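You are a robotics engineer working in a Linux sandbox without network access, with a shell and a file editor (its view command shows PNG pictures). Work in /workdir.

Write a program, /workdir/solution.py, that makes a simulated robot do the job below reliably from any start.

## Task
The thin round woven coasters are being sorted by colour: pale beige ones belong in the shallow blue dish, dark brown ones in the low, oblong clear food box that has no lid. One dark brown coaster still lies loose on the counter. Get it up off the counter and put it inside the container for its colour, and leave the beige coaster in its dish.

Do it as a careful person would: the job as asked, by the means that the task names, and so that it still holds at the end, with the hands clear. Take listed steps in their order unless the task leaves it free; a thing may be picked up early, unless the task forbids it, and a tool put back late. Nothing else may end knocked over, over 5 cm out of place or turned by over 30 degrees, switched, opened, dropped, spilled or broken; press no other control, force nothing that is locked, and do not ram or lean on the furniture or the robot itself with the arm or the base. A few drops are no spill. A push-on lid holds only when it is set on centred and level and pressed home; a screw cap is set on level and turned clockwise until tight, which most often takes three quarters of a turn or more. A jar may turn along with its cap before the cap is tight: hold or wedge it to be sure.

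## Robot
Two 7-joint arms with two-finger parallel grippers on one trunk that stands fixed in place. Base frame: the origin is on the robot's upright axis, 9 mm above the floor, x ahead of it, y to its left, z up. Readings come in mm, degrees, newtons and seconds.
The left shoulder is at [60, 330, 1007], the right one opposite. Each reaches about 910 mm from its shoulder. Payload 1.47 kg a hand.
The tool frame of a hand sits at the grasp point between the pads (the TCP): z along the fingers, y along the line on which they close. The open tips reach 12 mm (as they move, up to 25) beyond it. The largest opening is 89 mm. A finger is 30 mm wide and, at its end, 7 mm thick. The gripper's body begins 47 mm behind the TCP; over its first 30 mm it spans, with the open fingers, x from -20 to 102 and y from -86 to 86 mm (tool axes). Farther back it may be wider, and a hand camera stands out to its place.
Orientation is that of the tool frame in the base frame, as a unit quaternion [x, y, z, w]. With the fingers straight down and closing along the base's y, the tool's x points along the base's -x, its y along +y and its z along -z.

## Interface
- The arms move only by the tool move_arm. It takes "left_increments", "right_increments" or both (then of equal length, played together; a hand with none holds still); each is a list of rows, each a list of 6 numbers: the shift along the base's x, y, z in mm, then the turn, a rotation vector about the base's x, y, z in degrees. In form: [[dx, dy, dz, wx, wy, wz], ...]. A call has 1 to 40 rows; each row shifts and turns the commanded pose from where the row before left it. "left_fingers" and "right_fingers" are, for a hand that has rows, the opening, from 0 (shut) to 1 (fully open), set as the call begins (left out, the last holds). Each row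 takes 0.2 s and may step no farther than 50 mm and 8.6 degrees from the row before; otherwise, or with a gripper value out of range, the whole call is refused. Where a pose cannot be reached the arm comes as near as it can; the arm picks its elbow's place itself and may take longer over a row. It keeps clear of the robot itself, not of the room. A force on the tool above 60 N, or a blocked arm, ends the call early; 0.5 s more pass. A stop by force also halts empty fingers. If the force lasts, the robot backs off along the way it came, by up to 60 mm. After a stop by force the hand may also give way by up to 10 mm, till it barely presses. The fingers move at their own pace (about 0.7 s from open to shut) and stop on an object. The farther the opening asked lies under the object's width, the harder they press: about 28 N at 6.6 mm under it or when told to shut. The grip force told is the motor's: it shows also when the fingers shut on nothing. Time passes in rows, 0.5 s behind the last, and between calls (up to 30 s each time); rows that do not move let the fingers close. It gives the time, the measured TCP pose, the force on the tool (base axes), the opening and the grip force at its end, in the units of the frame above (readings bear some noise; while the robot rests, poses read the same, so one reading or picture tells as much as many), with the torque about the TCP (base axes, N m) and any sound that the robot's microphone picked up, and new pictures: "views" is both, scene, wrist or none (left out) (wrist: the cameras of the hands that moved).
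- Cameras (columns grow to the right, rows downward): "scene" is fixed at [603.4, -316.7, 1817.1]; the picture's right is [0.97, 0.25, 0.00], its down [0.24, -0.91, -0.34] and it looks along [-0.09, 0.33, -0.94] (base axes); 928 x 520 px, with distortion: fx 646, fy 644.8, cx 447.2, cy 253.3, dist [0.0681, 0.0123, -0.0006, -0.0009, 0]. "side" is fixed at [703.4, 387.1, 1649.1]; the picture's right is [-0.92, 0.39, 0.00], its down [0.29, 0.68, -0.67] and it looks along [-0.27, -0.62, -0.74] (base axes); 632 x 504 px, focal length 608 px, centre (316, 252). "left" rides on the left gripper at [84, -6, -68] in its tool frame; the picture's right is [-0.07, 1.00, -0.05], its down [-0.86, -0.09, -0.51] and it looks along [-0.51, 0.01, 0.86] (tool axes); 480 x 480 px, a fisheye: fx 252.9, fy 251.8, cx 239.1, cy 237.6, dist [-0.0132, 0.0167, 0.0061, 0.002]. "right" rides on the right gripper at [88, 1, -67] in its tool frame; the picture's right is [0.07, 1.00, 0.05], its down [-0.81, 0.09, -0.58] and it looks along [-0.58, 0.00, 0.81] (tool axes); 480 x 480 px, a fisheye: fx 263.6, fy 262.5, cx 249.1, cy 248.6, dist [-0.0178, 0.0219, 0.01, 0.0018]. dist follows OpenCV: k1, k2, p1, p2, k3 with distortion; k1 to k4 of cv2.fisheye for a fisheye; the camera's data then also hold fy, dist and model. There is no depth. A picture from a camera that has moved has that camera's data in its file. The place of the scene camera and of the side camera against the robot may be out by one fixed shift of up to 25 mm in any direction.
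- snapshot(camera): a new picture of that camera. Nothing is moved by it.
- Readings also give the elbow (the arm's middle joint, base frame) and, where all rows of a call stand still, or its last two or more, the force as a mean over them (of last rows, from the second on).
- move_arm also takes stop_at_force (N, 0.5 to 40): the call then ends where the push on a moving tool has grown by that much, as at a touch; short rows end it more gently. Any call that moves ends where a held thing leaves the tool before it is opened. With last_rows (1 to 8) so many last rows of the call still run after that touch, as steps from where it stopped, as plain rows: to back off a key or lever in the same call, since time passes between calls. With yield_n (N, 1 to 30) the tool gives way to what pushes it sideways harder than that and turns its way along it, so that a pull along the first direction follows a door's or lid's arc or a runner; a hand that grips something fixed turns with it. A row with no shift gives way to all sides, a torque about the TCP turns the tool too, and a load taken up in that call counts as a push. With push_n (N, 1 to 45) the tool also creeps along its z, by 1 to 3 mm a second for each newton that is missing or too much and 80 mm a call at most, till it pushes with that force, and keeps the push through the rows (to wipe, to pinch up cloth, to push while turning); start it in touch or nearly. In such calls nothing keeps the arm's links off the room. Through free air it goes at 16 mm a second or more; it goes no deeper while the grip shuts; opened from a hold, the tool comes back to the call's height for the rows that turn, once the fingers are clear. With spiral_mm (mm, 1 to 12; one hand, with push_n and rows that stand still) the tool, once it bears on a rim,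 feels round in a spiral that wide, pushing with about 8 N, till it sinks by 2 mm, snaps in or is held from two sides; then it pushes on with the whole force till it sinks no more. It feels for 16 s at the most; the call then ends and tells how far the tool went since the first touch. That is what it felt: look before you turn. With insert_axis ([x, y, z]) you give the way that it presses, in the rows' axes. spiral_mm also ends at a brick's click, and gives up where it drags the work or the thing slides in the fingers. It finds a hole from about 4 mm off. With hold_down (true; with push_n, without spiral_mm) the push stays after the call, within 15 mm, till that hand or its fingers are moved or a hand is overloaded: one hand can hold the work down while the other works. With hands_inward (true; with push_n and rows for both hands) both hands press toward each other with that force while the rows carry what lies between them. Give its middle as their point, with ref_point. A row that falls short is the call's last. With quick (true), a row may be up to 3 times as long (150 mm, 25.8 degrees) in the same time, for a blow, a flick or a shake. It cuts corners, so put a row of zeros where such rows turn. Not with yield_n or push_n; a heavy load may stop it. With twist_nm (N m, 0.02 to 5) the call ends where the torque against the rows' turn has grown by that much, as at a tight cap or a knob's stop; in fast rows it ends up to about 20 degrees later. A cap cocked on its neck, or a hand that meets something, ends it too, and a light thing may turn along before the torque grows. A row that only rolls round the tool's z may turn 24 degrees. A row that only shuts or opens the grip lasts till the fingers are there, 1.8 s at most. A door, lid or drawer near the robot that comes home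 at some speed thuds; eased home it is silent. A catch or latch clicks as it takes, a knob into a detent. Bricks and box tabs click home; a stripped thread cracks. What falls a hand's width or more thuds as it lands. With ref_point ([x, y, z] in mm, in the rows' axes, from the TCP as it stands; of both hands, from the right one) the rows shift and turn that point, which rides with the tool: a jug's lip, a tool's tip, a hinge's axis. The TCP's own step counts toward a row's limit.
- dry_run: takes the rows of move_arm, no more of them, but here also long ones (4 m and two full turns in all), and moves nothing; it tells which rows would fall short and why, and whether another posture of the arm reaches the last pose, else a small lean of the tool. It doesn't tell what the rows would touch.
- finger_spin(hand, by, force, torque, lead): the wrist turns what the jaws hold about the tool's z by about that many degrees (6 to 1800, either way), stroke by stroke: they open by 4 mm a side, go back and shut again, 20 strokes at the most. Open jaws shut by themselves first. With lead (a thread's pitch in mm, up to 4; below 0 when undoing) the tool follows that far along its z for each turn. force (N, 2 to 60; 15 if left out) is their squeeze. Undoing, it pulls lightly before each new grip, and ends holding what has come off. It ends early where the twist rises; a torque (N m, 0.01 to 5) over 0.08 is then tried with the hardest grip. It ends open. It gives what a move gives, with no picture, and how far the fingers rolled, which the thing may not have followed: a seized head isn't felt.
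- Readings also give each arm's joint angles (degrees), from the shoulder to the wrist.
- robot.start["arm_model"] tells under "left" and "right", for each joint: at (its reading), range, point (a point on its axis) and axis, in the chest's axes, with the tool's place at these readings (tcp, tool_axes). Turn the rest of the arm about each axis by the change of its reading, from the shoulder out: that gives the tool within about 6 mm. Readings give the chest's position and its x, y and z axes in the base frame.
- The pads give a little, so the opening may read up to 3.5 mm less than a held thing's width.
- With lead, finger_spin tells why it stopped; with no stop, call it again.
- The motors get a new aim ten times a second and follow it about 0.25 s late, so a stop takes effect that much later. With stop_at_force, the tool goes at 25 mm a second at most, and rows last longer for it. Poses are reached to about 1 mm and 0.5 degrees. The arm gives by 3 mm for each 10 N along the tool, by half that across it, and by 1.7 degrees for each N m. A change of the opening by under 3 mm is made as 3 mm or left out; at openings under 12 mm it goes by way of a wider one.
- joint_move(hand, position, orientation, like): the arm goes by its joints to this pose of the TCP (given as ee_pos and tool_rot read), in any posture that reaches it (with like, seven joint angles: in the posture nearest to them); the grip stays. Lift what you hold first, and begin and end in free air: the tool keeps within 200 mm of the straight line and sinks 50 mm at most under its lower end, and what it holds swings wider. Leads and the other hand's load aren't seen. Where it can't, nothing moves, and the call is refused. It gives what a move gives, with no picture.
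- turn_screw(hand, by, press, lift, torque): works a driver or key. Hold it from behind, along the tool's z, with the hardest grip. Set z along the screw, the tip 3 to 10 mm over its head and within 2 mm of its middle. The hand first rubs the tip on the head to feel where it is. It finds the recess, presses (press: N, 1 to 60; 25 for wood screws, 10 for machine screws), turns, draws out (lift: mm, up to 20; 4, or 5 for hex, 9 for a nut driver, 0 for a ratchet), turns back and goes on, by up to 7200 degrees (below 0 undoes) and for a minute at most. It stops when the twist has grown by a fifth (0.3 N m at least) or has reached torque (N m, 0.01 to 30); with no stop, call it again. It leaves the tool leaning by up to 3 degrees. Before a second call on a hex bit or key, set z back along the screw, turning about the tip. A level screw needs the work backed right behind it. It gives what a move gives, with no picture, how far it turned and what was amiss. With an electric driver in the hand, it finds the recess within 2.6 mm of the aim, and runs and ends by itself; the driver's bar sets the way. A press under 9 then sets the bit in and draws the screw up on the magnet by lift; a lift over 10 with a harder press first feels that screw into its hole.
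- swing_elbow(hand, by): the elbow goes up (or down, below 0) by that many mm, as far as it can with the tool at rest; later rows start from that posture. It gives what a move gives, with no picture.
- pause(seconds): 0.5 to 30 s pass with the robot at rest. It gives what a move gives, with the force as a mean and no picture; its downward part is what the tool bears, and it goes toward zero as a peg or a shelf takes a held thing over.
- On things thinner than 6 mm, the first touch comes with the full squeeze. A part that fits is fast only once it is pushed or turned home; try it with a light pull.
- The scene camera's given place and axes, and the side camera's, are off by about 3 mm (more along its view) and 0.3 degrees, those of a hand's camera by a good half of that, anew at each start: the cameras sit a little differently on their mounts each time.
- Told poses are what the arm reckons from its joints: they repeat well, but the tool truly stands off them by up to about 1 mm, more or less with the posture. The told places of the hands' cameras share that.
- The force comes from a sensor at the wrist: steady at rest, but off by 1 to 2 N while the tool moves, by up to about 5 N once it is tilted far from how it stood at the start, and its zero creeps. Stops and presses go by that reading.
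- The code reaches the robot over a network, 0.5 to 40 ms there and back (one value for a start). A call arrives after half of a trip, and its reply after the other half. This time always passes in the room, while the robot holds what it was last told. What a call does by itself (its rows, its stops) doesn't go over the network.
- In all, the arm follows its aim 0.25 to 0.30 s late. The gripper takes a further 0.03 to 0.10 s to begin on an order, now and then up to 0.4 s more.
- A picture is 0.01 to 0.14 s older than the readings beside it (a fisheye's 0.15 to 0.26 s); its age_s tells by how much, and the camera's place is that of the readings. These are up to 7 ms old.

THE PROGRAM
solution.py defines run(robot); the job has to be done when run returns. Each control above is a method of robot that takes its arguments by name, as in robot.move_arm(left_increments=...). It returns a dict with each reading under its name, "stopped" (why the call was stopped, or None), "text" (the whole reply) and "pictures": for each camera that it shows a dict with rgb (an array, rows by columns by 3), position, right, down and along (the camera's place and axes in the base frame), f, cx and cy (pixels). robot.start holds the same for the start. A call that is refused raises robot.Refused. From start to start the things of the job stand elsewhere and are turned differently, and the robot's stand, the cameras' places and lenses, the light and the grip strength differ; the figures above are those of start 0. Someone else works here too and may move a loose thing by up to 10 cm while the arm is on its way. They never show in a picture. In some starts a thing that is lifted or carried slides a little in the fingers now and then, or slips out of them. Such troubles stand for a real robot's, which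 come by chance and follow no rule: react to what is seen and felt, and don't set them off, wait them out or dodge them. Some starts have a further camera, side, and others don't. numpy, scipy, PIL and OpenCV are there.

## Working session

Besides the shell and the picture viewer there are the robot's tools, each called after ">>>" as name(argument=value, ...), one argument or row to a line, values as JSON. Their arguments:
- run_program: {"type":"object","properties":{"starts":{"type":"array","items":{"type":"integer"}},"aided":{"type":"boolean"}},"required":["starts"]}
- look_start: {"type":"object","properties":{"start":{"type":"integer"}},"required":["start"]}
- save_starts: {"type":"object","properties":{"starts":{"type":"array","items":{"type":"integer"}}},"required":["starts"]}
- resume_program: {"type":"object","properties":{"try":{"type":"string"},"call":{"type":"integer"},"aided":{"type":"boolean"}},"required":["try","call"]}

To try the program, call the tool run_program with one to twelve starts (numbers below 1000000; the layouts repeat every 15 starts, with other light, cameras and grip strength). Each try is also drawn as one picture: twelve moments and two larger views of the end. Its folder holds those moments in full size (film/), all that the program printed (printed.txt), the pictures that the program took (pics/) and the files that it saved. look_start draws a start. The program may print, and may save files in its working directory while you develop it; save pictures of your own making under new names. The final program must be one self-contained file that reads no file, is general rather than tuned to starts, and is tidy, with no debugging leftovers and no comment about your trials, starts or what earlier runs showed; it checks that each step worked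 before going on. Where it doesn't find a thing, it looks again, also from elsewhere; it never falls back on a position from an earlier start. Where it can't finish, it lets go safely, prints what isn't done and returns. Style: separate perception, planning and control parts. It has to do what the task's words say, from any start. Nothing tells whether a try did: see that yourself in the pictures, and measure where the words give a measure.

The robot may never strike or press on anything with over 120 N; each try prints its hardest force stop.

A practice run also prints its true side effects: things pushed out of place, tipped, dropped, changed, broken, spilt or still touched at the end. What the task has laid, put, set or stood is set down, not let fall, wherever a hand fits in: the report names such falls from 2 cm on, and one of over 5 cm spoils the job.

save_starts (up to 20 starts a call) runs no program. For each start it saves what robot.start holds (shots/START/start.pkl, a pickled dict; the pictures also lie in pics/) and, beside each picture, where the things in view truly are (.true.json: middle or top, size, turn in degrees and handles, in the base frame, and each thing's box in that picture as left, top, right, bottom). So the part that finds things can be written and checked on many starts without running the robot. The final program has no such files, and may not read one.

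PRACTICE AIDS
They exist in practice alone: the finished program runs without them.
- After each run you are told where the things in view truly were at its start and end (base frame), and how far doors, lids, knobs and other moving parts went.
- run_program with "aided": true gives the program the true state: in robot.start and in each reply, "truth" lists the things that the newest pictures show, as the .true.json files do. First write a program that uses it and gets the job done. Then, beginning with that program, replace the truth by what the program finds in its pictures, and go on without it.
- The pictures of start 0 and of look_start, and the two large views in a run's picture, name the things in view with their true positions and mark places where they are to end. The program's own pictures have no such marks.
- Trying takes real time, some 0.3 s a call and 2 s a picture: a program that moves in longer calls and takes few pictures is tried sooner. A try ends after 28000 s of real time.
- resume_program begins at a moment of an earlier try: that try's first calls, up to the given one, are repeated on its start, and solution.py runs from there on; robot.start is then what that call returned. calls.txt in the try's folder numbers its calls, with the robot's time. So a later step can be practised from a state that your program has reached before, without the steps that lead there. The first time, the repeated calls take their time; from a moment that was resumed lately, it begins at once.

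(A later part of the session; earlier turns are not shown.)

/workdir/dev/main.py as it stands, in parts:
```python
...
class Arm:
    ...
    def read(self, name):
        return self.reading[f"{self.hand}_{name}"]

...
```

```bash
cd /workdir && sed -n 1,420p dev/main.py
```

```text
"""Put the loose dark brown coaster into the clear food box.

The coaster is about as wide as the open jaws, and not quite round. The fingertips are set on the
counter beside it, slid over it where it is narrowest, and closed on its edge. The hand rocks to work
it up between the pads, then lowers it into the box with the jaws along the box's length. A coaster
that lies too far off or too close to something else for that is first pushed along the counter to a
better place.

Lengths are in mm and angles in degrees, in the base frame unless said otherwise.
"""
import time
from contextlib import suppress
from dataclasses import dataclass, replace
from functools import cached_property
from itertools import product, takewhile

import cv2
import numpy as np
from scipy.optimize import least_squares
from scipy.spatial.transform import Rotation

UP = np.array([0.0, 0.0, 1.0])
LEVEL = 1 - UP

COASTER_RADIUS, COASTER_THICK = 45.0, 6.0
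EDGE_RADIUS, EDGE_CORNERS = 44.0, 20       # the coaster's outline as it shows in pictures
RING_RADIUS, RING_CORNERS = 31.8, 24       # the pale ring on its front; its back is plain
NARROW_EVERY = 22.5                        # the angle between the headings at which it fits in the jaws
BOX_HALF = np.array([80.0, 55.0])          # outside half length and half width
BOX_HEIGHT, BOX_WALL, BOX_FLOOR, BOX_CORNER = 65.0, 3.0, 4.0, 16.0
DISH_HEIGHT, DISH_OVERHANG = 30.0, 12.0    # the rim's height, and how far it juts out past the foot

WORK_AREA = (480.0, 1120.0, -500.0, 600.0)  # x from, x to, y from, y to
WORK_HEIGHTS = np.arange(860.0, 1001.0, 35.0)


def heading(angle):
    """Level unit vector(s) at this angle from the base's x."""
    a = np.radians(angle)
    return np.stack([np.cos(a), np.sin(a), np.zeros_like(a)], -1)


def wrapped(angle, period=360.0):
    return (angle + period / 2) % period - period / 2


def apart(a, b):
    """Distance between two points as seen from above."""
    return np.linalg.norm((a - b)[..., :2], axis=-1)


def best(scored):
    """Of pairs of a score and an option, the option that scores highest; None if there is none."""
    return max(scored, key=lambda pair: pair[0], default=(0, None))[1]


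# ------------------------------------------------------------------------------------------
# Perception
# ------------------------------------------------------------------------------------------

@dataclass(frozen=True, eq=False)
class Box:
    """The food box: the middle of its underside, and the heading of its length."""
    centre: np.ndarray
    yaw: float

    @cached_property
    def axes(self):
        return np.column_stack([heading(self.yaw), heading(self.yaw + 90), UP])

    def outside_by(self, points):
        """How far points lie outside the wall as seen from above; below 0 inside."""
        q = np.abs(((points - self.centre) @ self.axes)[..., :2]) - BOX_HALF + BOX_CORNER
        return np.linalg.norm(np.maximum(q, 0), axis=-1) + np.minimum(q.max(-1), 0) - BOX_CORNER

    def distance(self, points, hollow=False):
        """Distance of points from the box as a block, or from its wall alone."""
        aside = self.outside_by(points)
        if hollow:
            aside = np.maximum(aside, -BOX_WALL - aside)
        above = points[..., 2] - self.centre[2] - BOX_HEIGHT
        return np.hypot(np.maximum(aside, 0), np.maximum(above, 0))

    def holds(self, coaster):
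        return self.outside_by(coaster) < -20 and coaster[2] < self.centre[2] + BOX_HEIGHT - 15


class View:
    """A picture with its camera model."""

    def __init__(self, picture, correction=0.0):
        self.origin = np.array(picture["position"], float) + correction
        u, _, vt = np.linalg.svd(np.array([picture[k] for k in ("right", "down", "along")], float))
        self.axes = u @ vt
        self.focal = np.array([picture["f"], picture.get("fy", picture["f"])], float)
        self.middle = np.array([picture["cx"], picture["cy"]], float)
        self.fisheye = picture.get("model") == "fisheye"
        self.dist = np.r_[np.array(picture.get("dist", []), float), np.zeros(5)][:5]
        rgb = np.asarray(picture["rgb"], np.float32) + 8.0
        self.light = np.log(rgb[..., :2].mean(-1))
        self.blueness = np.log(rgb[..., 2] / rgb[..., 0])
        self.redness = np.log(rgb[..., 0] / rgb[..., 1])

    def project(self, points):
        q = (points - self.origin) @ self.axes.T
        k = self.dist
        if self.fisheye:
            r = np.hypot(q[..., 0], q[..., 1]) + 1e-9
            t = np.arctan2(r, q[..., 2])
            xy = q[..., :2] * (t * np.polyval(np.r_[k[3::-1], 1.0], t * t) / r)[..., None]
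            seen = t < 1.0
        else:
            x, y = (q[..., i] / np.maximum(q[..., 2], 1.0) for i in (0, 1))
            r2 = x * x + y * y
            gain = 1 + r2 * (k[0] + r2 * (k[1] + r2 * k[4]))
            xy = np.stack([x * gain + 2 * k[2] * x * y + k[3] * (r2 + 2 * x * x),
                           y * gain + k[2] * (r2 + 2 * y * y) + 2 * k[3] * x * y], -1)
            seen = r2 < 2.0
        pixels = xy * self.focal + self.middle
        pixels[~seen] = -10.0
        return pixels.astype(np.float32)

    def sample(self, image, points):
        """The image at a two-dimensional array of points; NaN where they are out of view."""
        return cv2.remap(image, self.project(points), None, cv2.INTER_LINEAR,
                         borderMode=cv2.BORDER_CONSTANT, borderValue=np.nan)

    def onto_plane(self, points, anchor, normal):
        """Points moved along their lines of sight onto a plane."""
        rays = points - self.origin
        return self.origin + rays * ((anchor - self.origin) @ normal / (rays @ normal))[..., None]

    def pixel_size(self, point):
        return np.linalg.norm(point - self.origin) / self.focal[0]


def area_around(point, half):
    return (point[0] - half, point[0] + half, point[1] - half, point[1] + half)


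def plane_grid(area, z, step):
    x, y = np.meshgrid(np.arange(area[0], area[1], step), np.arange(area[2], area[3], step))
    return np.stack([x, y, np.full_like(x, z)], -1)


def disc_spokes(normal, count):
    """Unit vectors all round a normal."""
    first = np.cross([0.0, 1.0, 0.0], normal)
    first /= np.linalg.norm(first)
    turn = np.linspace(0, 2 * np.pi, count, endpoint=False)
    return np.outer(np.cos(turn), first) + np.outer(np.sin(turn), np.cross(normal, first))


def crest(response):
    """For each row: the place of its highest hump, as a fractional index, and its height."""
    response = np.nan_to_num(response, nan=-1.0)
    index, height = np.arange(response.shape[1]), response.max(1)
    near = np.abs(index - response.argmax(1)[:, None]) <= 8
    weight = np.maximum(response - 0.5 * height[:, None], 0) * near + 1e-9
    return weight @ index / weight.sum(1), height


def trace_coaster(view, centre, normal, spokes, ringed, span):
    """Follow the coaster's ring or its dark outline within this span of where it is expected.

    Gives for each spoke the radius seen (NaN if none), and the step from the upper face to its level.
    """
    radius, gap, thick = (RING_RADIUS, 16, 0.0) if ringed else (EDGE_RADIUS, 5, COASTER_THICK)
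    steps = -thick * np.outer(spokes @ (view.origin - centre) > radius, normal)   # the near, lower edge
    radii = radius + 0.25 * np.arange(-4 * span - gap, 4 * span + gap + 1)
    lines = (centre + steps)[:, None] + spokes[:, None] * radii[:, None]
    profile = cv2.GaussianBlur(view.sample(np.exp(view.light), lines), (13, 1), 3.0)
    inner, outer = profile[:, :-2 * gap], profile[:, 2 * gap:]
    if ringed:
        place, height = crest(profile[:, gap:-gap] / np.maximum(inner, outer) - 1)
    else:
        place, height = crest((outer - inner) / outer[:, -1:] * (inner[:, :1] < 0.7 * outer[:, -1:]))
    return np.where(height > 0.08, radii[gap] + 0.25 * place, np.nan), steps


def fit_coaster(view, centre, normal, ringed):
    """Fit the coaster near a guess, by its ring or by its dark outline.

    Gives the middle of its upper face, and the share of the circle that fits.
    """
    spokes = disc_spokes(normal, 72)
    radius = RING_RADIUS if ringed else EDGE_RADIUS
    for span in (7.0, 3.0, 2.5):
        radii, steps = trace_coaster(view, centre, normal, spokes, ringed, span)
        seen = np.isfinite(radii)
        if seen.sum() < 24:
            return centre, 0.0
        marks = (centre + steps + spokes * radii[:, None])[seen]

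        def misfit(middle):
            anchors = middle + steps[seen]
            return np.linalg.norm(view.onto_plane(marks, anchors, normal) - anchors, axis=1) - radius

        fit = least_squares(misfit, centre, loss="cauchy", f_scale=0.5, max_nfev=30)
        centre = fit.x
    return centre, np.sum(np.abs(fit.fun) < max(0.6, 0.5 * view.pixel_size(centre))) / len(spokes)


def narrow_heading(view, face):
    """A heading along which the level coaster is narrowest, from the corners of its outline and ring."""
    angles = np.arange(0.0, 360.0, 1.5)
    phases = []
    for ringed, corners in ((False, EDGE_CORNERS), (True, RING_CORNERS)):
        radii, _ = trace_coaster(view, face, UP, heading(angles), ringed, 3.0)
        half_side = len(angles) // (2 * corners)
        bulge = np.clip(radii - (np.roll(radii, half_side) + np.roll(radii, -half_side)) / 2, -0.6, 0.6)
        phases.append(np.angle(np.nansum(bulge * np.exp(1j * corners * np.radians(angles))), deg=True))
    return (2 * phases[0] - phases[1] + 180) / 360 * NARROW_EVERY


def coaster_candidates(view, z, area, ringed, step=2.0):
    """Scored places on a level plane that look like a dark disc, with a pale ring or without."""
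    r = np.hypot(*np.meshgrid(*[np.arange(-52, 52.1, step)] * 2))
    disc = r < 52
    template = 0.6 * (r > COASTER_RADIUS) + ringed * np.exp(-0.5 * ((r - RING_RADIUS) / 2.5) ** 2)
    template = ((template - template[disc].mean()) * disc).astype(np.float32)
    window = (disc / disc.sum()).astype(np.float32)
    grid = plane_grid(area, z, step)
    image = np.nan_to_num(view.sample(view.light, grid) - np.median(view.light))
    image = cv2.GaussianBlur(image, (0, 0), 0.8)
    variance = cv2.filter2D(image * image, -1, window) - cv2.filter2D(image, -1, window) ** 2
    score = cv2.filter2D(image, -1, template) / np.sqrt(
        (np.maximum(variance, 0) + 0.005) * disc.sum() * (template ** 2).sum())
    peaks = (score == cv2.dilate(score, np.ones((15, 15)))) & (score > (0.35 if ringed else 0.6))
    return list(zip(score[peaks], grid[peaks]))


def find_coaster(views, heights, area):
    """The middle of the dark coaster's upper face, or None."""
    for ringed, view in product((True, False), views):
        candidates = [c for z in heights for c in coaster_candidates(view, z, area, ringed)]
        for _, guess in sorted(candidates, key=lambda c: -c[0])[:5]:
            centre, share = fit_coaster(view, guess, UP, ringed)
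            if share > 0.6:
                return centre
    return None


def track_coaster(view, centre, normals):
    """The coaster's face and whichever of these normals fits best near a guess, or None."""
    for ringed in (True, False):
        fits = [(*fit_coaster(view, centre, normal, ringed), normal) for normal in normals]
        found = best((share, (face, normal)) for face, share, normal in fits if share > 0.5)
        if found:
            return found
    return None


def box_silhouette(box, eye):
    """Points and outward normals on the box's outline as seen from the eye.

    A wall seen from outside ends at its foot, one seen from inside at its rim.
    """
    points, normals = [], []
    for axis, sign in product((0, 1), (1, -1)):
        normal = sign * box.axes[:, axis]
        middle = box.centre + BOX_HALF[axis] * normal
        if (eye - middle) @ normal < 0:
            middle = middle + BOX_HEIGHT * UP
        along = np.linspace(-1, 1, 24) * (BOX_HALF[1 - axis] - BOX_CORNER)
        points.append(middle + np.outer(along, box.axes[:, 1 - axis]))
        normals.append(np.tile(normal, (len(along), 1)))
    return np.array(points), np.array(normals)


def wall_marks(view, box, span):
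    """Where the clear plastic's blue tint ends near each point of the box's outline.

    Gives the points, by wall, and which of them were seen clear of anything dark or vivid.
    """
    points, normals = box_silhouette(box, view.origin)
    gap = int(max(4, 3 * view.pixel_size(box.centre)))
    offsets = 0.5 * np.arange(-2 * span - gap, 2 * span + gap + 1)
    lines = points.reshape(-1, 1, 3) + normals.reshape(-1, 1, 3) * offsets[:, None]
    blueness, light = (view.sample(cv2.GaussianBlur(image, (0, 0), 1.0), lines)
                       for image in (view.blueness, view.light))
    place, height = crest(blueness[:, :-2 * gap] - blueness[:, 2 * gap:])
    seen = (height > 0.035) & (height < 0.3) & (light.min(1) > np.percentile(np.nan_to_num(light), 70) - 0.7)
    return points + normals * (offsets[gap] + 0.5 * place).reshape(4, -1, 1), seen.reshape(4, -1)


def fit_box(view, box, height_weight=0.15):
    """Fit the box's outline near a guess: the box, and the share of the outline that fits."""
    for span in (8.0, 5.0, 3.0):
        marks, seen = wall_marks(view, box, span)
        if seen.sum() < 24:
            return box, 0.0
        rays = marks[seen] - view.origin

        def misfit(change):
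            points = marks[seen] + rays * change[2] / rays[:, 2:]
            return Box(box.centre + change[:3], box.yaw + change[3]).outside_by(points)

        fit = least_squares(lambda change: np.r_[misfit(change), height_weight * change[2]],
                            np.zeros(4), loss="cauchy", f_scale=1.0, max_nfev=30)
        box = Box(box.centre + fit.x[:3], box.yaw + fit.x[3])
    return box, np.sum(np.abs(fit.fun[:-1]) < max(1.5, view.pixel_size(box.centre))) / seen.size


def box_candidates(view, z, area, step=2.5):
    """Places and headings, best first, where four edges enclose a paler, bluer patch."""
    middle = np.array([np.mean(area[:2]), np.mean(area[2:])])
    half = np.hypot(area[1] - area[0], area[3] - area[2]) / 2 + 100
    grid = plane_grid(area_around(middle, half), z, step)
    vivid = np.abs(view.blueness - np.median(view.blueness)) > 0.5
    blueness = np.where(vivid, np.nan, view.blueness).astype(np.float32)
    levels = [cv2.GaussianBlur(view.sample(blueness, grid + h * UP), (0, 0), 1.0)
              for h in (0, BOX_HEIGHT)]
    size = len(grid)
    along = np.arange(size) * step - half
    found = []
    for yaw in range(0, 180, 6):
        turn = cv2.getRotationMatrix2D((half / step, half / step), yaw, 1.0)
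        turned = [cv2.warpAffine(level, turn, (size, size), borderValue=np.nan) for level in levels]
        eye = turn[:, :2] @ (view.origin[:2] - middle)
        walls = []
        for axis in (0, 1):
            length = int(2 * (BOX_HALF[1 - axis] - BOX_CORNER) / step)
            drops = [np.roll(level, 2, 1 - axis) - np.roll(level, -2, 1 - axis) for level in turned]
            foot, rim = (cv2.blur(np.nan_to_num(np.clip(drop, -0.1, 0.1)),
                                  (length, 1) if axis else (1, length)) for drop in drops)
            for sign in (1, -1):
                from_outside = np.expand_dims(sign * (eye[axis] - along) > 0, axis)
                walls.append(np.roll(sign * np.where(from_outside, foot, rim),
                                     -sign * round(BOX_HALF[axis] / step), 1 - axis))
        places = np.stack(np.meshgrid(along, along), -1) @ turn[:, :2] + middle
        within = np.all((places > area[::2]) & (places < area[1::2]), axis=-1)
        score = (np.mean(walls, 0) + np.min(walls, 0)) * within
        peak = np.unravel_index(score.argmax(), score.shape)
        found.append((score[peak], Box(np.r_[places[peak], z], float(yaw))))
    return [box for _, box in sorted(found, key=lambda f: -f[0])]


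def find_box(view, z, area, *expected, slack=30.0):
    """The share of its outline that fits and the box standing within slack of height z, or (0, None)."""
    fits = [fit_box(view, guess) for guess in (*expected, *box_candidates(view, z, area)[:5])]
    return max(((share, box) for box, share in fits if share > 0.5 and abs(box.centre[2] - z) < slack),
               key=lambda fit: fit[0], default=(0.0, None))


def track_box(view, box, walls=1):
    """The box, which the hand may half hide, if more than so many walls are where expected; else None."""
    seen, share = fit_box(view, box, height_weight=20.0)
    return seen if 4 * share > walls + 0.12 and apart(seen.centre, box.centre) < 8 else None


def agreed_box(sightings):
    """Of what find_box gave for several views, the box that they support most, or None."""
    found = [(share, box) for share, box in sightings if box]
    return best((share + sum(vote for vote, other in found if apart(other.centre, box.centre) < 45), box)
                for share, box in found)


class Clutter:
    """What else stands on the counter, as maps of the distance to it."""
    STEP = 4.0

    def __init__(self, views, box, coaster):
        self.counter = box.centre[2]
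        grid = plane_grid(WORK_AREA, self.counter, self.STEP)
        coaster = box.centre if coaster is None else coaster
        nearby = np.minimum(apart(grid, coaster), apart(grid, box.centre)) < 220
        bare, red, blue = (np.zeros(grid.shape[:2], bool) for _ in range(3))
        for view in views:
            light, blueness, redness = (self.against_counter(view, image, grid, nearby)
                                        for image in (view.light, view.blueness, view.redness))
            bare |= (light > -0.6) & (np.abs(redness) < 0.1) & (blueness > -0.2) & (blueness < 0.06)
            red |= redness > 0.18
            blue |= self.against_counter(view, view.blueness, grid + 0.9 * DISH_HEIGHT * UP, nearby) > 0.5
        on_counter = np.cumsum(bare, axis=1) * self.STEP > 100
        _, blobs, sizes, _ = cv2.connectedComponentsWithStats(blue.astype(np.uint8))
        to_dish = self.distance_map(blue & (sizes[blobs, cv2.CC_STAT_AREA] * self.STEP ** 2 > 2000), 3)
        unknown = (on_counter & ~bare & (to_dish > 50) & (apart(grid, coaster) > COASTER_RADIUS + 25)
                   & (box.outside_by(grid) > 35))
        self.maps = {"dish": to_dish, "tall": self.distance_map(unknown & red, 7),
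                     "doubtful": self.distance_map(unknown, 9)}

    @staticmethod
    def against_counter(view, image, grid, nearby):
        """A colour channel on the grid, less its usual value on the nearby counter."""
        values = view.sample(cv2.GaussianBlur(image, (0, 0), 1.5), grid)
        usual = values[nearby & np.isfinite(values)]
        return values - (np.median(usual) if len(usual) else np.nan)

    def distance_map(self, mask, least):
        mask = cv2.morphologyEx(mask.astype(np.uint8), cv2.MORPH_OPEN, np.ones((least, least)))
        return np.minimum(cv2.distanceTransform(1 - mask, cv2.DIST_L2, 5), 1000) * self.STEP

    def distance(self, kind, points):
        cells = np.rint((points[..., :2] - WORK_AREA[::2]) / self.STEP).astype(int)
        cells = np.clip(cells, 0, np.array(self.maps[kind].shape[::-1]) - 1)
        aside = self.maps[kind][cells[..., 1], cells[..., 0]]
        height = points[..., 2] - self.counter
        if kind == "dish":
            return np.hypot(aside, np.maximum(height - DISH_HEIGHT - 5, 0))
        return aside - 0.12 * height           # a tall container may widen towards its top


# ------------------------------------------------------------------------------------------
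# Planning
# ------------------------------------------------------------------------------------------

SHOULDERS = {"left": np.array([60.0, 330.0, 1007.0]), "right": np.array([60.0, -330.0, 1007.0])}
UPPER_ARM, FOREARM, FOREARM_KINK, WRIST_OFFSET, TOOL_LENGTH = 298.0, 351.0, 12.7, 76.0, 247.0
SEAT = np.array([-15.0, 0.0, 12.0])        # tool frame: between the corners that take the coaster
OPEN, PINCH, SHUT = 1.0, 0.88, 0.0         # finger openings
SHUT_GROWTH = 13.0                         # how much farther the tips reach when they are shut

HOVER = BOX_HEIGHT + 18.0                  # the lowest point over the counter while travelling
LEAD_IN, GRIP_DEPTH = 32.0, 3.5            # the seat's stroke before and past the coaster's middle
SKIM = 1.0                                 # the tips slide this high, then bear down as far to pinch
FIRM_HOLD, WEAK_HOLD = 10.0, 6.5           # how far the coaster's upper face is over the tips
MOUTH_DEPTH = 22.0                         # the tips have ample play down to this far under the box's rim
PUSH_RUN_UP, PUSH_LENGTH = 16.0, 65.0      # the shut tips' stroke before and past the coaster's edge
PITCHES = np.arange(0.0, 46.0, 5.0)
```

```bash
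cd /workdir && sed -n 420,800p dev/main.py
```

```text
PITCHES = np.arange(0.0, 46.0, 5.0)
ROCK_PITCHES = np.arange(-5.0, 61.0, 5.0)
PUSH_PITCHES = (15.0, 25.0, 35.0, 45.0, 50.0, 55.0)

LEAST_REACH = 10.0                         # stretch that the arm keeps in reserve
LEAST_ROOM, LEAST_PLAY = 6.0, 3.0          # clearance on the counter, and inside the box
MOST_FALL = 30.0                           # of the coaster's middle, when it is let go at a slant
MOST_TWIST = 130.0                         # of the hand against the arm's heading

# Leaning tips have less hold on a thin edge: pitches, and what they take off a plan's score.
LEAN_COST = ((0, 15, 35, 55), (1, 0, 1.5, 14))
# Let go at a slant, the coaster still tips down: by how much at its middle, and what that takes off.
FALL_COST = ((0, 17, 30), (0, 7, 22))
# Taken across its corners, the coaster doesn't go fully between the jaws.
WIDE_COST = 15.0


def block(x, y, z, step):
    """Points that fill a block with these ranges."""
    ticks = [np.linspace(low, high, int(np.ceil((high - low) / step)) + 1) for low, high in (x, y, z)]
    return np.stack(np.meshgrid(*ticks), -1).reshape(-1, 3)


def finger_backs(tip, heights, half_spans):
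    """Points on the outside of both fingers, from half their span at heights over the tips."""
    return np.array([[x, side * np.interp(height, heights, half_spans), tip - height]
                     for x, side, height in product((-15.5, 0, 15.5), (1, -1), np.arange(0, 90, 2.0))])


OPEN_FINGERS = finger_backs(SEAT[2], (0, 21, 41, 51, 61, 70), (52, 59, 59, 69, 77, 86))
SHUT_FINGERS = finger_backs(SEAT[2] + SHUT_GROWTH, (0, 35, 70), (10, 20, 55))
BODY = np.vstack([block((-20, 20), (-55, 55), (-77, -47), 10),       # palm
                  block((64, 104), (-24, 24), (-110, -47), 10),      # camera
                  block((-45, 45), (-55, 55), (-250, -90), 30)])     # wrist


@dataclass(frozen=True, eq=False)
class Pose:
    """A hand's pose. Its camera points along yaw, and its fingers lean that way by pitch."""
    seat: np.ndarray
    yaw: float
    pitch: float
    roll: float = 0.0

    DOWNWARD = np.diag([1.0, -1.0, -1.0])

    @classmethod
    def of_tool(cls, tcp, rotation, near_yaw):
        yaw, roll, pitch = Rotation.from_matrix(rotation @ cls.DOWNWARD).as_euler("ZXY", degrees=True)
        return cls(tcp + rotation @ SEAT, near_yaw + wrapped(yaw - near_yaw), -pitch, roll)

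    @cached_property
    def rotation(self):
        turn = Rotation.from_euler("ZXY", [self.yaw, self.roll, -self.pitch], degrees=True)
        return turn.as_matrix() @ self.DOWNWARD

    @property
    def tcp(self):
        return self.seat - self.rotation @ SEAT

    def to_base(self, points):
        return self.tcp + points @ self.rotation.T

    def to_tool(self, points):
        return (points - self.tcp) @ self.rotation

    def shifted(self, shift):
        return replace(self, seat=self.seat + shift)

    def at_height(self, z):
        return replace(self, seat=np.r_[self.seat[:2], z])

    def towards(self, other, share):
        return Pose(*(a + share * (b - a) for a, b in zip(
            (self.seat, self.yaw, self.pitch, self.roll), (other.seat, other.yaw, other.pitch, other.roll))))

    def steps_to(self, other, step):
        """Evenly spaced poses up to the other one, no more than this step and 8 degrees apart."""
        turn = abs(other.yaw - self.yaw) + abs(other.pitch - self.pitch) + abs(other.roll - self.roll)
        count = int(max(np.linalg.norm(other.seat - self.seat) / step, turn / 8)) + 1
        return [self.towards(other, done / count) for done in range(1, count + 1)]

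    def angle_to(self, other):
        return np.degrees(Rotation.from_matrix(other.rotation @ self.rotation.T).magnitude())


def bearing(hand, point):
    """Heading of a point from that hand's shoulder."""
    x, y, _ = point - SHOULDERS[hand]
    return np.degrees(np.arctan2(y, x))


def shoulder_to_wrist(hand, pose):
    axis = pose.rotation[:, 2]
    flange = pose.tcp - TOOL_LENGTH * axis - SHOULDERS[hand]
    aside = flange - (flange @ axis) * axis
    return flange - WRIST_OFFSET * aside / np.linalg.norm(aside)


def spare_reach(hand, pose):
    """How much farther the arm could stretch at this pose."""
    return UPPER_ARM + FOREARM - np.linalg.norm(shoulder_to_wrist(hand, pose))


def wrist_bend(hand, pose):
    """How far the hand bends down from the forearm, with the elbow up; the wrist may flip below 0."""
    wrist = shoulder_to_wrist(hand, pose)
    span, axis = np.linalg.norm(wrist), pose.rotation[:, 2]
    at_wrist = np.arccos(np.clip((FOREARM ** 2 + span ** 2 - UPPER_ARM ** 2) / (2 * FOREARM * span), -1, 1))
    hand_slope = np.arctan2(-axis[2], axis[:2] @ wrist[:2] / np.linalg.norm(wrist[:2]))
    return np.degrees(hand_slope - at_wrist + np.arcsin(wrist[2] / span)) - FOREARM_KINK


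def rest_pose(hand, swing=0.0):
    """In front of the shoulder and clear of the counter, with the camera overlooking it."""
    return Pose(SHOULDERS[hand] + 370 * heading(swing) + 200 * UP, swing, 55.0)


@dataclass(frozen=True, eq=False)
class Load:
    """The coaster as it sits in the fingers: its upper face's middle and normal in the tool frame."""
    face: np.ndarray
    normal: np.ndarray

    @classmethod
    def taken_at(cls, grasp, hold=COASTER_THICK - 0.5):
        face = grasp.seat + GRIP_DEPTH * heading(grasp.yaw) + hold * UP
        return cls(grasp.to_tool(face), UP @ grasp.rotation)

    @property
    def hold(self):
        """How far the coaster could slide before it leaves the fingers."""
        return (self.face - SEAT) @ self.normal

    @cached_property
    def front(self):
        """Points on the fingers and on both edges of the coaster."""
        edge = self.face + COASTER_RADIUS * disc_spokes(self.normal, 36)
        return np.vstack([OPEN_FINGERS, edge, edge - COASTER_THICK * self.normal])


@dataclass(frozen=True, eq=False)
class Planner:
    """Chooses poses and routes for one hand and one state of the counter."""
    hand: str
    box: Box
    clutter: Clutter
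    counter: float
    narrow: float                          # a heading along which the coaster is narrowest
    least_x: float                         # the counter is known to reach this near to the robot
    misses: tuple                          # poses from which earlier attempts came to nothing
    front: np.ndarray                      # tool frame: points on the fingers and on what they hold
    margin: float = LEAST_ROOM

    def shape(self, poses):
        points = np.vstack([self.front, BODY])
        return np.vstack([pose.to_base(points) for pose in poses])

    def room(self, poses):
        """The hand's least distance from the clutter seen, and from what may be there."""
        points = self.shape(poses)
        dish, tall, doubtful = (self.clutter.distance(kind, points).min()
                                for kind in ("dish", "tall", "doubtful"))
        return min(dish, tall), doubtful

    def above(self, pose):
        """The pose at travelling height over a low one, leaning outward if the arm needs that."""
        outward = heading(bearing(self.hand, pose.seat) - pose.yaw)
        for lean in (0, 3, 6, 9, 12):
            high = replace(pose, pitch=pose.pitch + lean * outward[0], roll=pose.roll + lean * outward[1])
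            high = high.shifted((self.counter + HOVER - high.to_base(self.front)[:, 2].min()) * UP)
            if spare_reach(self.hand, high) > LEAST_REACH + 5:
                break
        return high

    def lookout(self, point, yaw=None):
        """A pose with the camera over the point, or as near to that as the arm can go."""
        facing = bearing(self.hand, point)
        yaw = facing if yaw is None else yaw
        for back, pitch in product(np.arange(0.0, 300.0, 20.0), (15.0, 25.0, 35.0)):
            seat = point - (100 - pitch) * heading(yaw) - back * heading(facing)
            pose = self.above(Pose(seat, yaw, pitch)).shifted(10 * UP)
            if spare_reach(self.hand, pose) > LEAST_REACH and self.room([pose])[0] > self.margin:
                return pose
        return rest_pose(self.hand)

    def route(self, start, goal):
        """Waypoints to the goal, bowed towards the robot where tall things call for it."""
        enough = min(20, self.room([start, goal])[0] - 2)

        def room(path):
            poses = [a.towards(b, share) for a, b in zip([start] + path, path)
                     for share in np.linspace(0, 1, 9)]
            return min(enough, self.room(poses)[0])

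        middle = start.towards(goal, 0.5)
        return max([[goal]] + [[middle.shifted([-bow, 0, 0]), goal] for bow in (40, 80, 120)], key=room)

    def merit(self, poses):
        """How well the arm can work at these poses, coming from above; None if it can't."""
        first = poses[0]
        reach = min(spare_reach(self.hand, pose) for pose in poses)
        twist = abs(first.yaw - bearing(self.hand, first.seat))
        if reach < LEAST_REACH or twist > MOST_TWIST:
            return None
        bend = min(wrist_bend(self.hand, pose) for pose in poses)
        room, doubtful = self.room(poses + [self.above(first)])
        if bend < 0 or room < self.margin:
            return None
        tried = sum(apart(miss.seat, first.seat) < 25 and miss.angle_to(first) < 20 for miss in self.misses)
        ease = 0.1 * min(reach, 45) + 0.3 * min(bend, 20) - 0.03 * twist
        return min(room, 25) + 0.4 * min(doubtful, 20) + ease - 12 * tried

    def strokes(self, candidates):
        """Of strokes of poses low over the counter, those that keep clear of everything, scored."""
        for stroke in candidates:
            merit = self.merit(stroke)
            room = 0 if merit is None else self.box.distance(self.shape(stroke)).min()
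            if room >= self.margin:
                yield merit + min(room, 20) - np.interp(stroke[0].pitch, *LEAN_COST), stroke

    def grasps(self, coaster):
        """Scored poses at which the fingertips come down beside the coaster."""
        middle = np.r_[coaster[:2], self.counter]
        facing = bearing(self.hand, middle)
        yaws = facing + wrapped(self.narrow - facing, NARROW_EVERY) + NARROW_EVERY * np.arange(-6, 6.1, 0.5)
        strokes = ([Pose(middle + ahead * heading(yaw), yaw, pitch) for ahead in (LEAD_IN, -GRIP_DEPTH)]
                   for yaw, pitch in product(yaws, PITCHES))
        return [(score - WIDE_COST * (abs(wrapped(grasp.yaw - self.narrow, NARROW_EVERY)) > 1), grasp)
                for score, (grasp, _) in self.strokes(strokes)]

    def rocking(self, pose):
        """The two poses, leaning more and less than this one, between which the hand is free to rock."""
        def free(pitch):
            return any(self.strokes([[replace(pose, pitch=pitch)]]))

        sides = ROCK_PITCHES[ROCK_PITCHES > pose.pitch], ROCK_PITCHES[ROCK_PITCHES < pose.pitch][::-1]
        return [replace(pose, pitch=[pose.pitch, *takewhile(free, side)][-1]) for side in sides]

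    def lowered(self, pose, load, least_play=LEAST_PLAY):
        """Scored poses, turned like this one, with hand and coaster centred low in the box.

        The score weighs the play to the walls against the gap to the floor.
        """
        pose = replace(pose, seat=self.box.centre)
        everything = pose.to_base(np.vstack([load.front, BODY]))
        local = (pose.to_base(load.front) - self.box.centre) @ self.box.axes
        for gap in np.arange(1.0, 20.0, 1.5):
            lift = BOX_FLOOR + gap - local[:, 2].min()
            fall = pose.to_base(load.face)[2] + lift - self.box.centre[2] - BOX_FLOOR - COASTER_THICK
            inside = local[local[:, 2] + lift < BOX_HEIGHT + 2, :2]
            shift = self.box.axes @ np.r_[-(inside.min(0) + inside.max(0)) / 2, lift]
            play = self.box.distance(everything + shift, hollow=True).min()
            if play >= least_play and fall <= MOST_FALL:
                yield min(play, 6.5) - np.interp(fall, *FALL_COST), pose.shifted(shift)

    def releases(self, load=None):
        """Scored poses at which to let go in the box; the coaster is level unless its seat is given."""
        facing = bearing(self.hand, self.box.centre)
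        for side, pitch, roll in product((90, -90), PITCHES, (0.0, 4.0, 8.0, 14.0, 20.0, 26.0)):
            twist = wrapped(self.box.yaw + side - facing)
            pose = Pose(self.box.centre, facing + twist, pitch, -np.sign(twist) * roll)
            if spare_reach(self.hand, pose) < LEAST_REACH or abs(twist) > MOST_TWIST:
                continue
            fit, low = max(self.lowered(pose, load or Load.taken_at(pose, FIRM_HOLD)),
                           key=lambda pair: pair[0], default=(0, None))
            merit = self.merit([low]) if low else None
            if merit is not None:
                yield merit + 3 * fit, low

    @cached_property
    def level_releases(self):
        return list(self.releases())

    def transfers(self, coaster):
        """Grasps, scored together with each release that can follow them."""
        grasps = self.grasps(coaster) if self.level_releases else []
        for (first, grasp), (second, release) in product(grasps, self.level_releases):
            tilt = abs(release.pitch - grasp.pitch)
            if tilt <= 20:
                yield first + second - 0.1 * tilt - 0.02 * abs(release.yaw - grasp.yaw), grasp

    def beside_box(self, start, release):
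        """Where the coaster is last clear of the box on its way there, turned as far as the arm allows."""
        way = [release] + release.steps_to(start, 10)
        last = next((pose for pose in way if self.box.outside_by(pose.seat) > COASTER_RADIUS + 15), start)
        turned = (self.above(replace(pose, seat=last.seat)) for pose in way)
        return next((pose for pose in turned if self.merit([pose]) is not None), self.above(last))

    def way_in(self, release):
        """Poses over the release: at travelling height, a little lower, and inside the box's mouth."""
        high = self.above(release)
        to_mouth = high.seat[2] - self.counter - BOX_HEIGHT + MOUTH_DEPTH
        return [high.towards(release, min(down / (high.seat[2] - release.seat[2]), 1))
                for down in (0, 5, to_mouth)]

    def pushes(self, coaster, way):
        """Scored pairs of poses between which the shut tips push the coaster this way by its edge."""
        edge = np.r_[coaster[:2], self.counter] - COASTER_RADIUS * heading(way)
        facing = bearing(self.hand, edge)
        tips = (Pose(edge, facing + wrapped(way + 180 + turn - facing), pitch)
                for turn, pitch in product(np.arange(-90.0, 91.0, 10.0), PUSH_PITCHES))
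        strokes = ([tip.shifted(ahead * heading(way) - SHUT_GROWTH * tip.rotation[:, 2])
                    for ahead in np.linspace(-PUSH_RUN_UP, PUSH_LENGTH, 4)] for tip in tips)
        for score, (start, *_, end) in replace(self, front=SHUT_FINGERS, margin=2.0).strokes(strokes):
            yield score - 8 * heading(start.yaw) @ heading(way), (start, end)

    def gaps(self, places):
        """The room that a coaster would have round it at these places."""
        return np.min([self.box.outside_by(places), self.clutter.distance("tall", places),
                       self.clutter.distance("dish", places) + DISH_OVERHANG], axis=0) - COASTER_RADIUS


def push_ways(planners, coaster):
    """Headings that are free to push the coaster along, best first for taking it where it ends up."""
    scored, least_x = [], planners[0].least_x
    for way in np.arange(0.0, 360.0, 10.0):
        path = coaster + np.outer(np.linspace(0, PUSH_LENGTH, 8), heading(way))
        gaps = planners[0].gaps(path)
        if gaps.min() >= min(gaps[0], 0) - 3 and path[-1, 0] >= least_x - 1:
            prospect = max((score for planner in planners for score, _ in planner.transfers(path[-1])),
                           default=-50)
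            scored.append((prospect + 0.5 * min(gaps[-1], 40) - 0.3 * np.linalg.norm(path[-1, :2]), way))
    return [way for _, way in sorted(scored, reverse=True)]


# ------------------------------------------------------------------------------------------
# Control
# ------------------------------------------------------------------------------------------

class GiveUp(Exception):
    """The job can't be finished; the text tells why."""


class Arm:
    """One arm with its gripper and camera."""
    MOST_ROWS = 40
    CAMERA_LAG = 0.26                      # seconds

    def __init__(self, robot, hand):
        self.robot, self.hand, self.reading = robot, hand, robot.start
        model = robot.start["arm_model"][hand]
        self.twist_sign = -np.sign(np.dot(model["axis"][6], model["tool_axes"][2]))
        self.easy_joints = np.multiply(self.read("joint angles"), [1, 1, 0, 1, 0, 1, 0])
        self.camera_correction = np.zeros(3)   # tool frame
        self.opening, self.load = OPEN, None

    def read(self, name):
        return self.reading[f"{self.hand}_{name}"]

    @property
    def pose(self):
        tcp = np.array(self.read("ee_pos"), float)
        near_yaw = bearing(self.hand, tcp) + 0.5 * self.twist_sign * self.read("joint angles")[6]
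        return Pose.of_tool(tcp, Rotation.from_quat(self.read("tool_rot")).as_matrix(), near_yaw)

    @property
    def holding(self):
        return self.opening == PINCH and self.read("width") > 82

    @property
    def wrist_flipped(self):
        joints = self.read("joint angles")
        return abs(joints[4]) > 100 or joints[5] < 0

    @property
    def front(self):
        if self.load:
            return self.load.front
        return SHUT_FINGERS if self.opening == SHUT else OPEN_FINGERS

    def play(self, rows, **options):
        self.reading = self.robot.move_arm(
            **{f"{self.hand}_increments": np.asarray(rows, float).tolist()}, **options)

    def move(self, *path, step=30.0, **options):
        """Go straight from pose to pose, with these options of move_arm; tells if the hand got there."""
        poses = [self.pose]
        for goal in path:
            poses += poses[-1].steps_to(goal, step)
        rows = [np.r_[b.tcp - a.tcp, Rotation.from_matrix(b.rotation @ a.rotation.T).as_rotvec(degrees=True)]
```

```bash
cd /workdir && sed -n 800,1200p dev/main.py
```

```text
        rows = [np.r_[b.tcp - a.tcp, Rotation.from_matrix(b.rotation @ a.rotation.T).as_rotvec(degrees=True)]
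                for a, b in zip(poses, poses[1:])]
        for first in range(0, len(rows), self.MOST_ROWS):
            self.play(rows[first:first + self.MOST_ROWS], **options)
            if not self.settles_at(poses[min(first + self.MOST_ROWS, len(rows))]):
                return False
        return True

    def settles_at(self, aim):
        """Whether the hand comes to rest at this pose; it is given a moment if it still lags."""
        def within(error):
            return np.linalg.norm(self.pose.seat - aim.seat) < error and self.pose.angle_to(aim) < error

        if not (self.reading["stopped"] or within(1.5)):
            self.play(np.zeros((1, 6)))
        return not self.reading["stopped"] and within(3.5)

    def unwind(self):
        """Bring the joints back to an easy posture; the hand must be in free air."""
        pose = self.pose
        self.reading = self.robot.joint_move(
            hand=self.hand, position=pose.tcp.tolist(), like=self.easy_joints.tolist(),
            orientation=Rotation.from_matrix(pose.rotation).as_quat().tolist())

    def touch_down(self, pose):
        """Come down onto a surface expected at this pose; tells if it was met within 12 mm of there."""
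        return (self.move(pose.shifted(12 * UP), stop_at_force=4)
                and not self.move(pose.shifted(-12 * UP), step=2, stop_at_force=3))

    def set_fingers(self, opening):
        self.play(np.zeros((4, 6)), **{f"{self.hand}_fingers": opening})
        self.opening, self.load = opening, None

    def work_in(self, pose, rocking):
        """Rock about a pose on the counter, whose push on the coaster's edges walks it up the pads."""
        for enough in (FIRM_HOLD,) * 3 + (WEAK_HOLD,) * 4:
            rocked = self.move(*rocking, *rocking, pose, stop_at_force=25)
            self.look_at_load()
            if not (rocked and self.holding) or self.load.hold > enough:
                return

    def let_go(self):
        """Open the jaws. The coaster can stay wedged in them, so feel for it from a little higher up."""
        low = self.pose
        for _ in range(5):
            self.set_fingers(OPEN)
            self.move(low.shifted(9 * UP))
            self.set_fingers(PINCH)
            if not self.holding:
                self.set_fingers(OPEN)
                return
            self.move(low.shifted(2 * UP))
        self.set_fingers(OPEN)
        raise GiveUp("it won't come out of the fingers")

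    def look(self):
        time.sleep(self.CAMERA_LAG)
        picture = self.robot.snapshot(camera=self.hand)["pictures"][self.hand]
        return View(picture, self.pose.rotation @ self.camera_correction)

    def correct_camera(self, view, error):
        """Take an error of measurement out of this view and out of all later ones."""
        view.origin -= error
        self.camera_correction -= error @ self.pose.rotation

    def look_at_load(self):
        """See how the coaster sits in the fingers, where it can slide and tilt; gives the view."""
        view, pose = self.look(), self.pose
        jaw_line = pose.rotation[:, 1]
        tilts = Rotation.from_rotvec(np.outer((0, 5, -5, 11, -11, 18, -18, 26, -26), jaw_line), degrees=True)
        normals = tilts.apply(pose.rotation @ self.load.normal)
        seen = track_coaster(view, pose.to_base(self.load.face), normals)
        if seen:
            error = pose.to_tool(seen[0])[1] * jaw_line    # the jaws hold it truly centred
            self.correct_camera(view, error)
            self.load = Load(pose.to_tool(seen[0] - error), seen[1] @ pose.rotation)
        return view


class Job:
    """What is known of the counter, and the steps of the job."""
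    ROUNDS, LOWERINGS = 12, 4

    def __init__(self, robot):
        self.robot = robot
        self.arms = {hand: Arm(robot, hand) for hand in SHOULDERS}
        self.cameras = [*self.arms, "scene"] + ["side"] * ("side" in robot.start["pictures"])
        self.arm = None                    # the arm that is out over the counter
        self.coaster = self.box = self.clutter = self.counter = None
        self.box_from_afar = {}            # by camera: the box as it showed in the overview
        self.counter_felt = False
        self.narrow = 0.0
        self.taken_at = None               # the pose at which the coaster was last pinched
        self.set_down = False              # whether it was then held all the way down into the box
        self.least_x = np.inf              # the nearest to the robot that coaster or box have lain
        self.misses = ()

    # Planning and moving about

    def planner_for(self, hand, front=OPEN_FINGERS):
        return Planner(hand, self.box, self.clutter, self.counter, self.narrow, self.least_x,
                       self.misses, front)

    @property
    def planner(self):
        return self.planner_for(self.arm.hand, self.arm.front)

    def choose(self, method, *more):
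        """The best plan that a planner's method makes for either hand, whose arm is taken into use."""
        choice = best((score + 6 * (arm is self.arm), (hand, plan)) for hand, arm in self.arms.items()
                      for score, plan in method(self.planner_for(hand), self.coaster, *more))
        if choice is None:
            return None
        self.use(choice[0])
        return choice[1]

    def choose_push(self):
        ways = push_ways([self.planner_for(hand) for hand in self.arms], self.coaster)
        return next(filter(None, (self.choose(Planner.pushes, way) for way in ways)), None)

    def rise(self):
        high = self.planner.above(self.arm.pose)
        if self.arm.pose.seat[2] < high.seat[2] - 8:
            self.arm.move(high, step=18)
        return self.arm.pose.seat[2] >= high.seat[2] - 8

    def follow_route(self, goal):
        return self.rise() and self.arm.move(*self.planner.route(self.arm.pose, goal))

    def travel(self, goal):
        """Rise to travelling height and go to the goal; tells if the hand got there."""
        if self.follow_route(goal):
            return True
        if not (self.arm.wrist_flipped and self.follow_route(rest_pose(self.arm.hand))):
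            return False
        self.arm.unwind()
        return self.follow_route(goal)

    def withdraw(self):
        if self.arm:
            self.follow_route(rest_pose(self.arm.hand))
        self.arm = None

    def use(self, hand):
        if self.arm is not self.arms[hand]:
            self.withdraw()
            self.arm = self.arms[hand]

    # Looking

    def look(self, camera):
        if camera in self.arms:
            return self.arms[camera].look()
        return View(self.robot.snapshot(camera=camera)["pictures"][camera])

    def overviews(self, swing):
        """Views of the whole counter from all cameras, with both hands drawn back."""
        self.withdraw()
        for hand, arm in self.arms.items():
            arm.move(rest_pose(hand, swing))
        return [self.look(camera) for camera in self.cameras]

    def survey(self, swing):
        """Find both things from afar, measure them from close by and map what stands round them."""
        views = self.overviews(swing)
        heights = self.counter + np.array([8.0, 45.0]) if self.counter_felt else WORK_HEIGHTS
        self.coaster = find_coaster(views, heights, WORK_AREA)
        if not self.counter_felt:
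            if self.coaster is None:
                return False
            self.counter = self.coaster[2] - COASTER_THICK
        sightings = [find_box(view, self.counter, WORK_AREA) for view in views]
        self.box = agreed_box(sightings)
        if self.box is None:
            return False
        self.clutter = Clutter(views[:3], self.box, self.coaster)
        places = np.array([self.box.centre, self.box.centre if self.coaster is None else self.coaster])
        self.use(min(SHOULDERS, key=lambda hand: apart(places, SHOULDERS[hand]).max()))
        over_box, over_coaster = (self.look_over(place) for place in places)
        self.spot_coaster(over_coaster, places[1])
        if self.coaster is None:
            return False
        self.measure_box(over_box)
        if self.box is None:
            return False
        agreeing = [box if box and apart(box.centre, self.box.centre) < 45 else None for _, box in sightings]
        self.box_from_afar = {camera: box for camera, box in zip(self.cameras, agreeing) if box}
        if in_scene := agreeing[2]:
            views[2].origin += self.box.centre - in_scene.centre
        self.clutter = Clutter(views[:3], self.box, places[1])
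        return True

    def look_over(self, point):
        self.travel(self.planner.lookout(point))
        return self.arm.look()

    def spot_coaster(self, view, near):
        self.coaster = find_coaster([view], self.counter + np.array([8.0, 35.0]), area_around(near, 220))
        if self.coaster is None:
            return
        self.narrow = narrow_heading(view, self.coaster)
        self.least_x = min(self.least_x, self.coaster[0])
        if not self.counter_felt:
            self.counter = self.coaster[2] - COASTER_THICK

    def measure_box(self, view):
        near = np.r_[self.box.centre[:2], self.counter]
        guesses = [Box(near + (x, y, 0), self.box.yaw) for x, y in product((0, 13, -13), repeat=2)]
        _, self.box = find_box(view, self.counter, area_around(near, 130), *guesses, slack=8.0)
        if self.box:
            self.note_box(self.box)

    def box_unmoved(self):
        """Whether a camera that has stood still since the overview sees the box where it did then."""
        return any(track_box(self.look(camera), box, walls=2)
                   for camera, box in self.box_from_afar.items() if camera != self.arm.hand)

    def note_box(self, box):
        """Keep this place for the box, at the counter's height as it is now known."""
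        self.box = replace(box, centre=np.r_[box.centre[:2], self.counter])
        self.least_x = min(self.least_x, box.centre[0])

    # Handling

    def approach(self, grasp):
        """Hover over the grasp and look; gives it fitted to what is seen, or None if that differs much."""
        planned = self.coaster
        if not self.travel(self.planner.above(grasp)):
            self.misses += (grasp,)
            return None
        self.spot_coaster(self.arm.look(), planned)
        if self.coaster is None or apart(self.coaster, planned) > 8:
            return None
        refined = best((score, other) for score, other in self.planner.transfers(self.coaster)
                       if other.angle_to(grasp) < 13)
        return refined or grasp.shifted((self.coaster - planned) * LEVEL)

    def pick(self, grasp):
        """Slide the fingertips over the coaster and pinch it; tells if it is held."""
        arm = self.arm
        if not arm.touch_down(grasp):
            return False
        view, touch = arm.look(), arm.pose
        face, _ = track_coaster(view, self.coaster, [UP]) or (None, None)
        if face is None or apart(face, self.coaster) > 7 or abs(face[2] - COASTER_THICK - touch.seat[2]) > 10:
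            return False
        self.counter, self.counter_felt = touch.seat[2], True
        self.note_box(self.box)
        arm.correct_camera(view, (face[2] - COASTER_THICK - self.counter) * UP)
        astride = replace(grasp, seat=face - GRIP_DEPTH * heading(grasp.yaw)).at_height(self.counter - SKIM)
        skimming = astride.at_height(self.counter + SKIM)
        if arm.move(touch.shifted(SKIM * UP)) and arm.move(skimming, step=4):
            arm.move(astride)
        arm.set_fingers(PINCH)
        if arm.holding:
            arm.load, self.taken_at = Load.taken_at(grasp), astride
            arm.move(skimming)
            arm.work_in(skimming, self.planner.rocking(skimming))
        return arm.holding

    def carry(self, goal):
        return self.travel(goal) and self.arm.holding

    def bring_to_box(self):
        """Carry the coaster up to the box; gives the release that suits how it is held, or None."""
        planner, start = self.planner, self.arm.pose
        release = best((score - 0.05 * abs(pose.yaw - start.yaw), pose)
                       for score, pose in planner.releases(self.arm.load))
        return release if release and self.carry(planner.beside_box(start, release)) else None

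    def enter(self, release):
        """Take the coaster into the box's mouth; tells if it got there.

        Only the fingertips hold it, and it would fall worst over the rim, so that is crossed in one go.
        """
        return self.arm.move(*self.planner.way_in(release), step=45) and self.arm.holding

    def lower(self, release):
        """Line the release up with the box and ease down to it; tells if the coaster got to the floor."""
        arm = self.arm
        self.note_box(track_box(arm.look_at_load(), self.box) or self.box)
        release = best(self.planner.lowered(release, arm.load, least_play=0.5))
        if release is None:
            return False
        arm.move(arm.pose.shifted((release.seat - arm.pose.seat) * LEVEL), release, stop_at_force=4)
        return arm.holding and arm.pose.seat[2] < release.seat[2] + 8

    def place(self):
        """Bring the coaster down into the box by sight; tells if it is there.

        It isn't taken over the rim if it has slid to the ends of the fingers on the way.
        """
        arm = self.arm
        least_hold = min(WEAK_HOLD, arm.load.hold - 2) if len(self.misses) < 6 else -np.inf
        for attempt in range(self.LOWERINGS):
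            release = self.box and self.bring_to_box()
            if release is None:
                return False
            arm.look_at_load()
            if arm.load.hold < least_hold:
                return False
            if (attempt or self.box_unmoved()) and self.enter(release) and self.lower(release):
                return True
            if not (arm.holding and self.carry(self.planner.lookout(self.box.centre, arm.pose.yaw))):
                return False
            self.measure_box(arm.look_at_load())
        return False

    def put_back(self):
        """Set the coaster down where it was taken, if it is still held, and open the hand."""
        arm = self.arm
        back = arm.holding and self.travel(self.planner.above(self.taken_at))
        if arm.holding:
            arm.move((self.taken_at if back else arm.pose).at_height(self.counter + SKIM), stop_at_force=3)
            arm.let_go()
        else:
            arm.set_fingers(OPEN)

    def transfer(self, grasp):
        """Take the coaster to the box, then see where it lies."""
        grasp = self.approach(grasp)
        if grasp is None:
            return
        self.set_down = self.pick(grasp) and self.place()
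        if self.set_down:
            self.arm.let_go()
            near = self.box.centre
            view = self.look_over(near)
            self.measure_box(view)
        else:
            self.misses += (grasp,)
            self.put_back()
            near = self.arm.pose.seat
            view = self.look_over(near)
        self.spot_coaster(view, near)

    def push(self, start, end):
        """Push the coaster along the counter with the shut fingertips, then see where it lies."""
        arm, way = self.arm, end.seat - start.seat
        arm.set_fingers(SHUT)
        if self.travel(self.planner.above(start)) and arm.touch_down(start):
            arm.move(arm.pose.shifted(1.2 * UP))
            arm.move(arm.pose.shifted(way), step=5, stop_at_force=6)
            arm.move(arm.pose.shifted(-0.1 * way))
        self.misses += (start,)
        near = self.coaster + PUSH_LENGTH * way / np.linalg.norm(way)
        self.travel(self.planner_for(arm.hand).lookout(near))
        arm.set_fingers(OPEN)
        self.spot_coaster(arm.look(), near)

    # The job

    def locate(self):
        if not any(map(self.survey, (0.0, 20.0, -20.0))):
            raise GiveUp("one of the two can't be found")

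    def done(self):
        """Whether the coaster is seen in the box; looks for whichever of the two has been lost."""
        if self.coaster is None or self.box is None:
            self.locate()
        return self.box.holds(self.coaster)

    def advance(self):
        """Take the coaster to the box, or else push it to where that can be done."""
        if self.coaster[2] > self.counter + COASTER_THICK + 20:
            raise GiveUp("it lies on top of something, where the fingers can't take it")
        if grasp := self.choose(Planner.transfers):
            self.transfer(grasp)
        elif stroke := self.choose_push():
            self.push(*stroke)
        else:
            raise GiveUp("neither hand has room to get at it")

    def carry_out(self):
        for attempt in range(self.ROUNDS):
            if self.done():
                return
            if attempt % 4 == 3:           # what stands round about may have been moved as well
                self.locate()
            self.advance()
        if not self.done():
            raise GiveUp("every attempt has failed")


def run(robot):
    job = Job(robot)
    try:
        job.carry_out()
        print("The dark coaster has been set down in the food box." if job.set_down else
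              "Not done properly: the dark coaster lies in the food box, but it slipped and fell in.")
    except (GiveUp, robot.Refused) as reason:
        print(f"Not done: the dark coaster is not seen in the food box: {reason}.")
        if job.arm:
            with suppress(GiveUp, robot.Refused):
                job.put_back()
    job.withdraw()
```

```bash
cd /workdir && cp dev/main.py dev/main_v13b_gridguess.py && cp dev/main_v13.py dev/main.py && cp dev/main.py solution.py && python3 -c "import ast;ast.parse(open('solution.py').read())" && grep -n "truth\|open(\|pickle\|imwrite" solution.py; md5sum solution.py dev/main_v13.py
```

```text
a27674c8225c2722b29019e635f476e4  solution.py
a27674c8225c2722b29019e635f476e4  dev/main_v13.py
```

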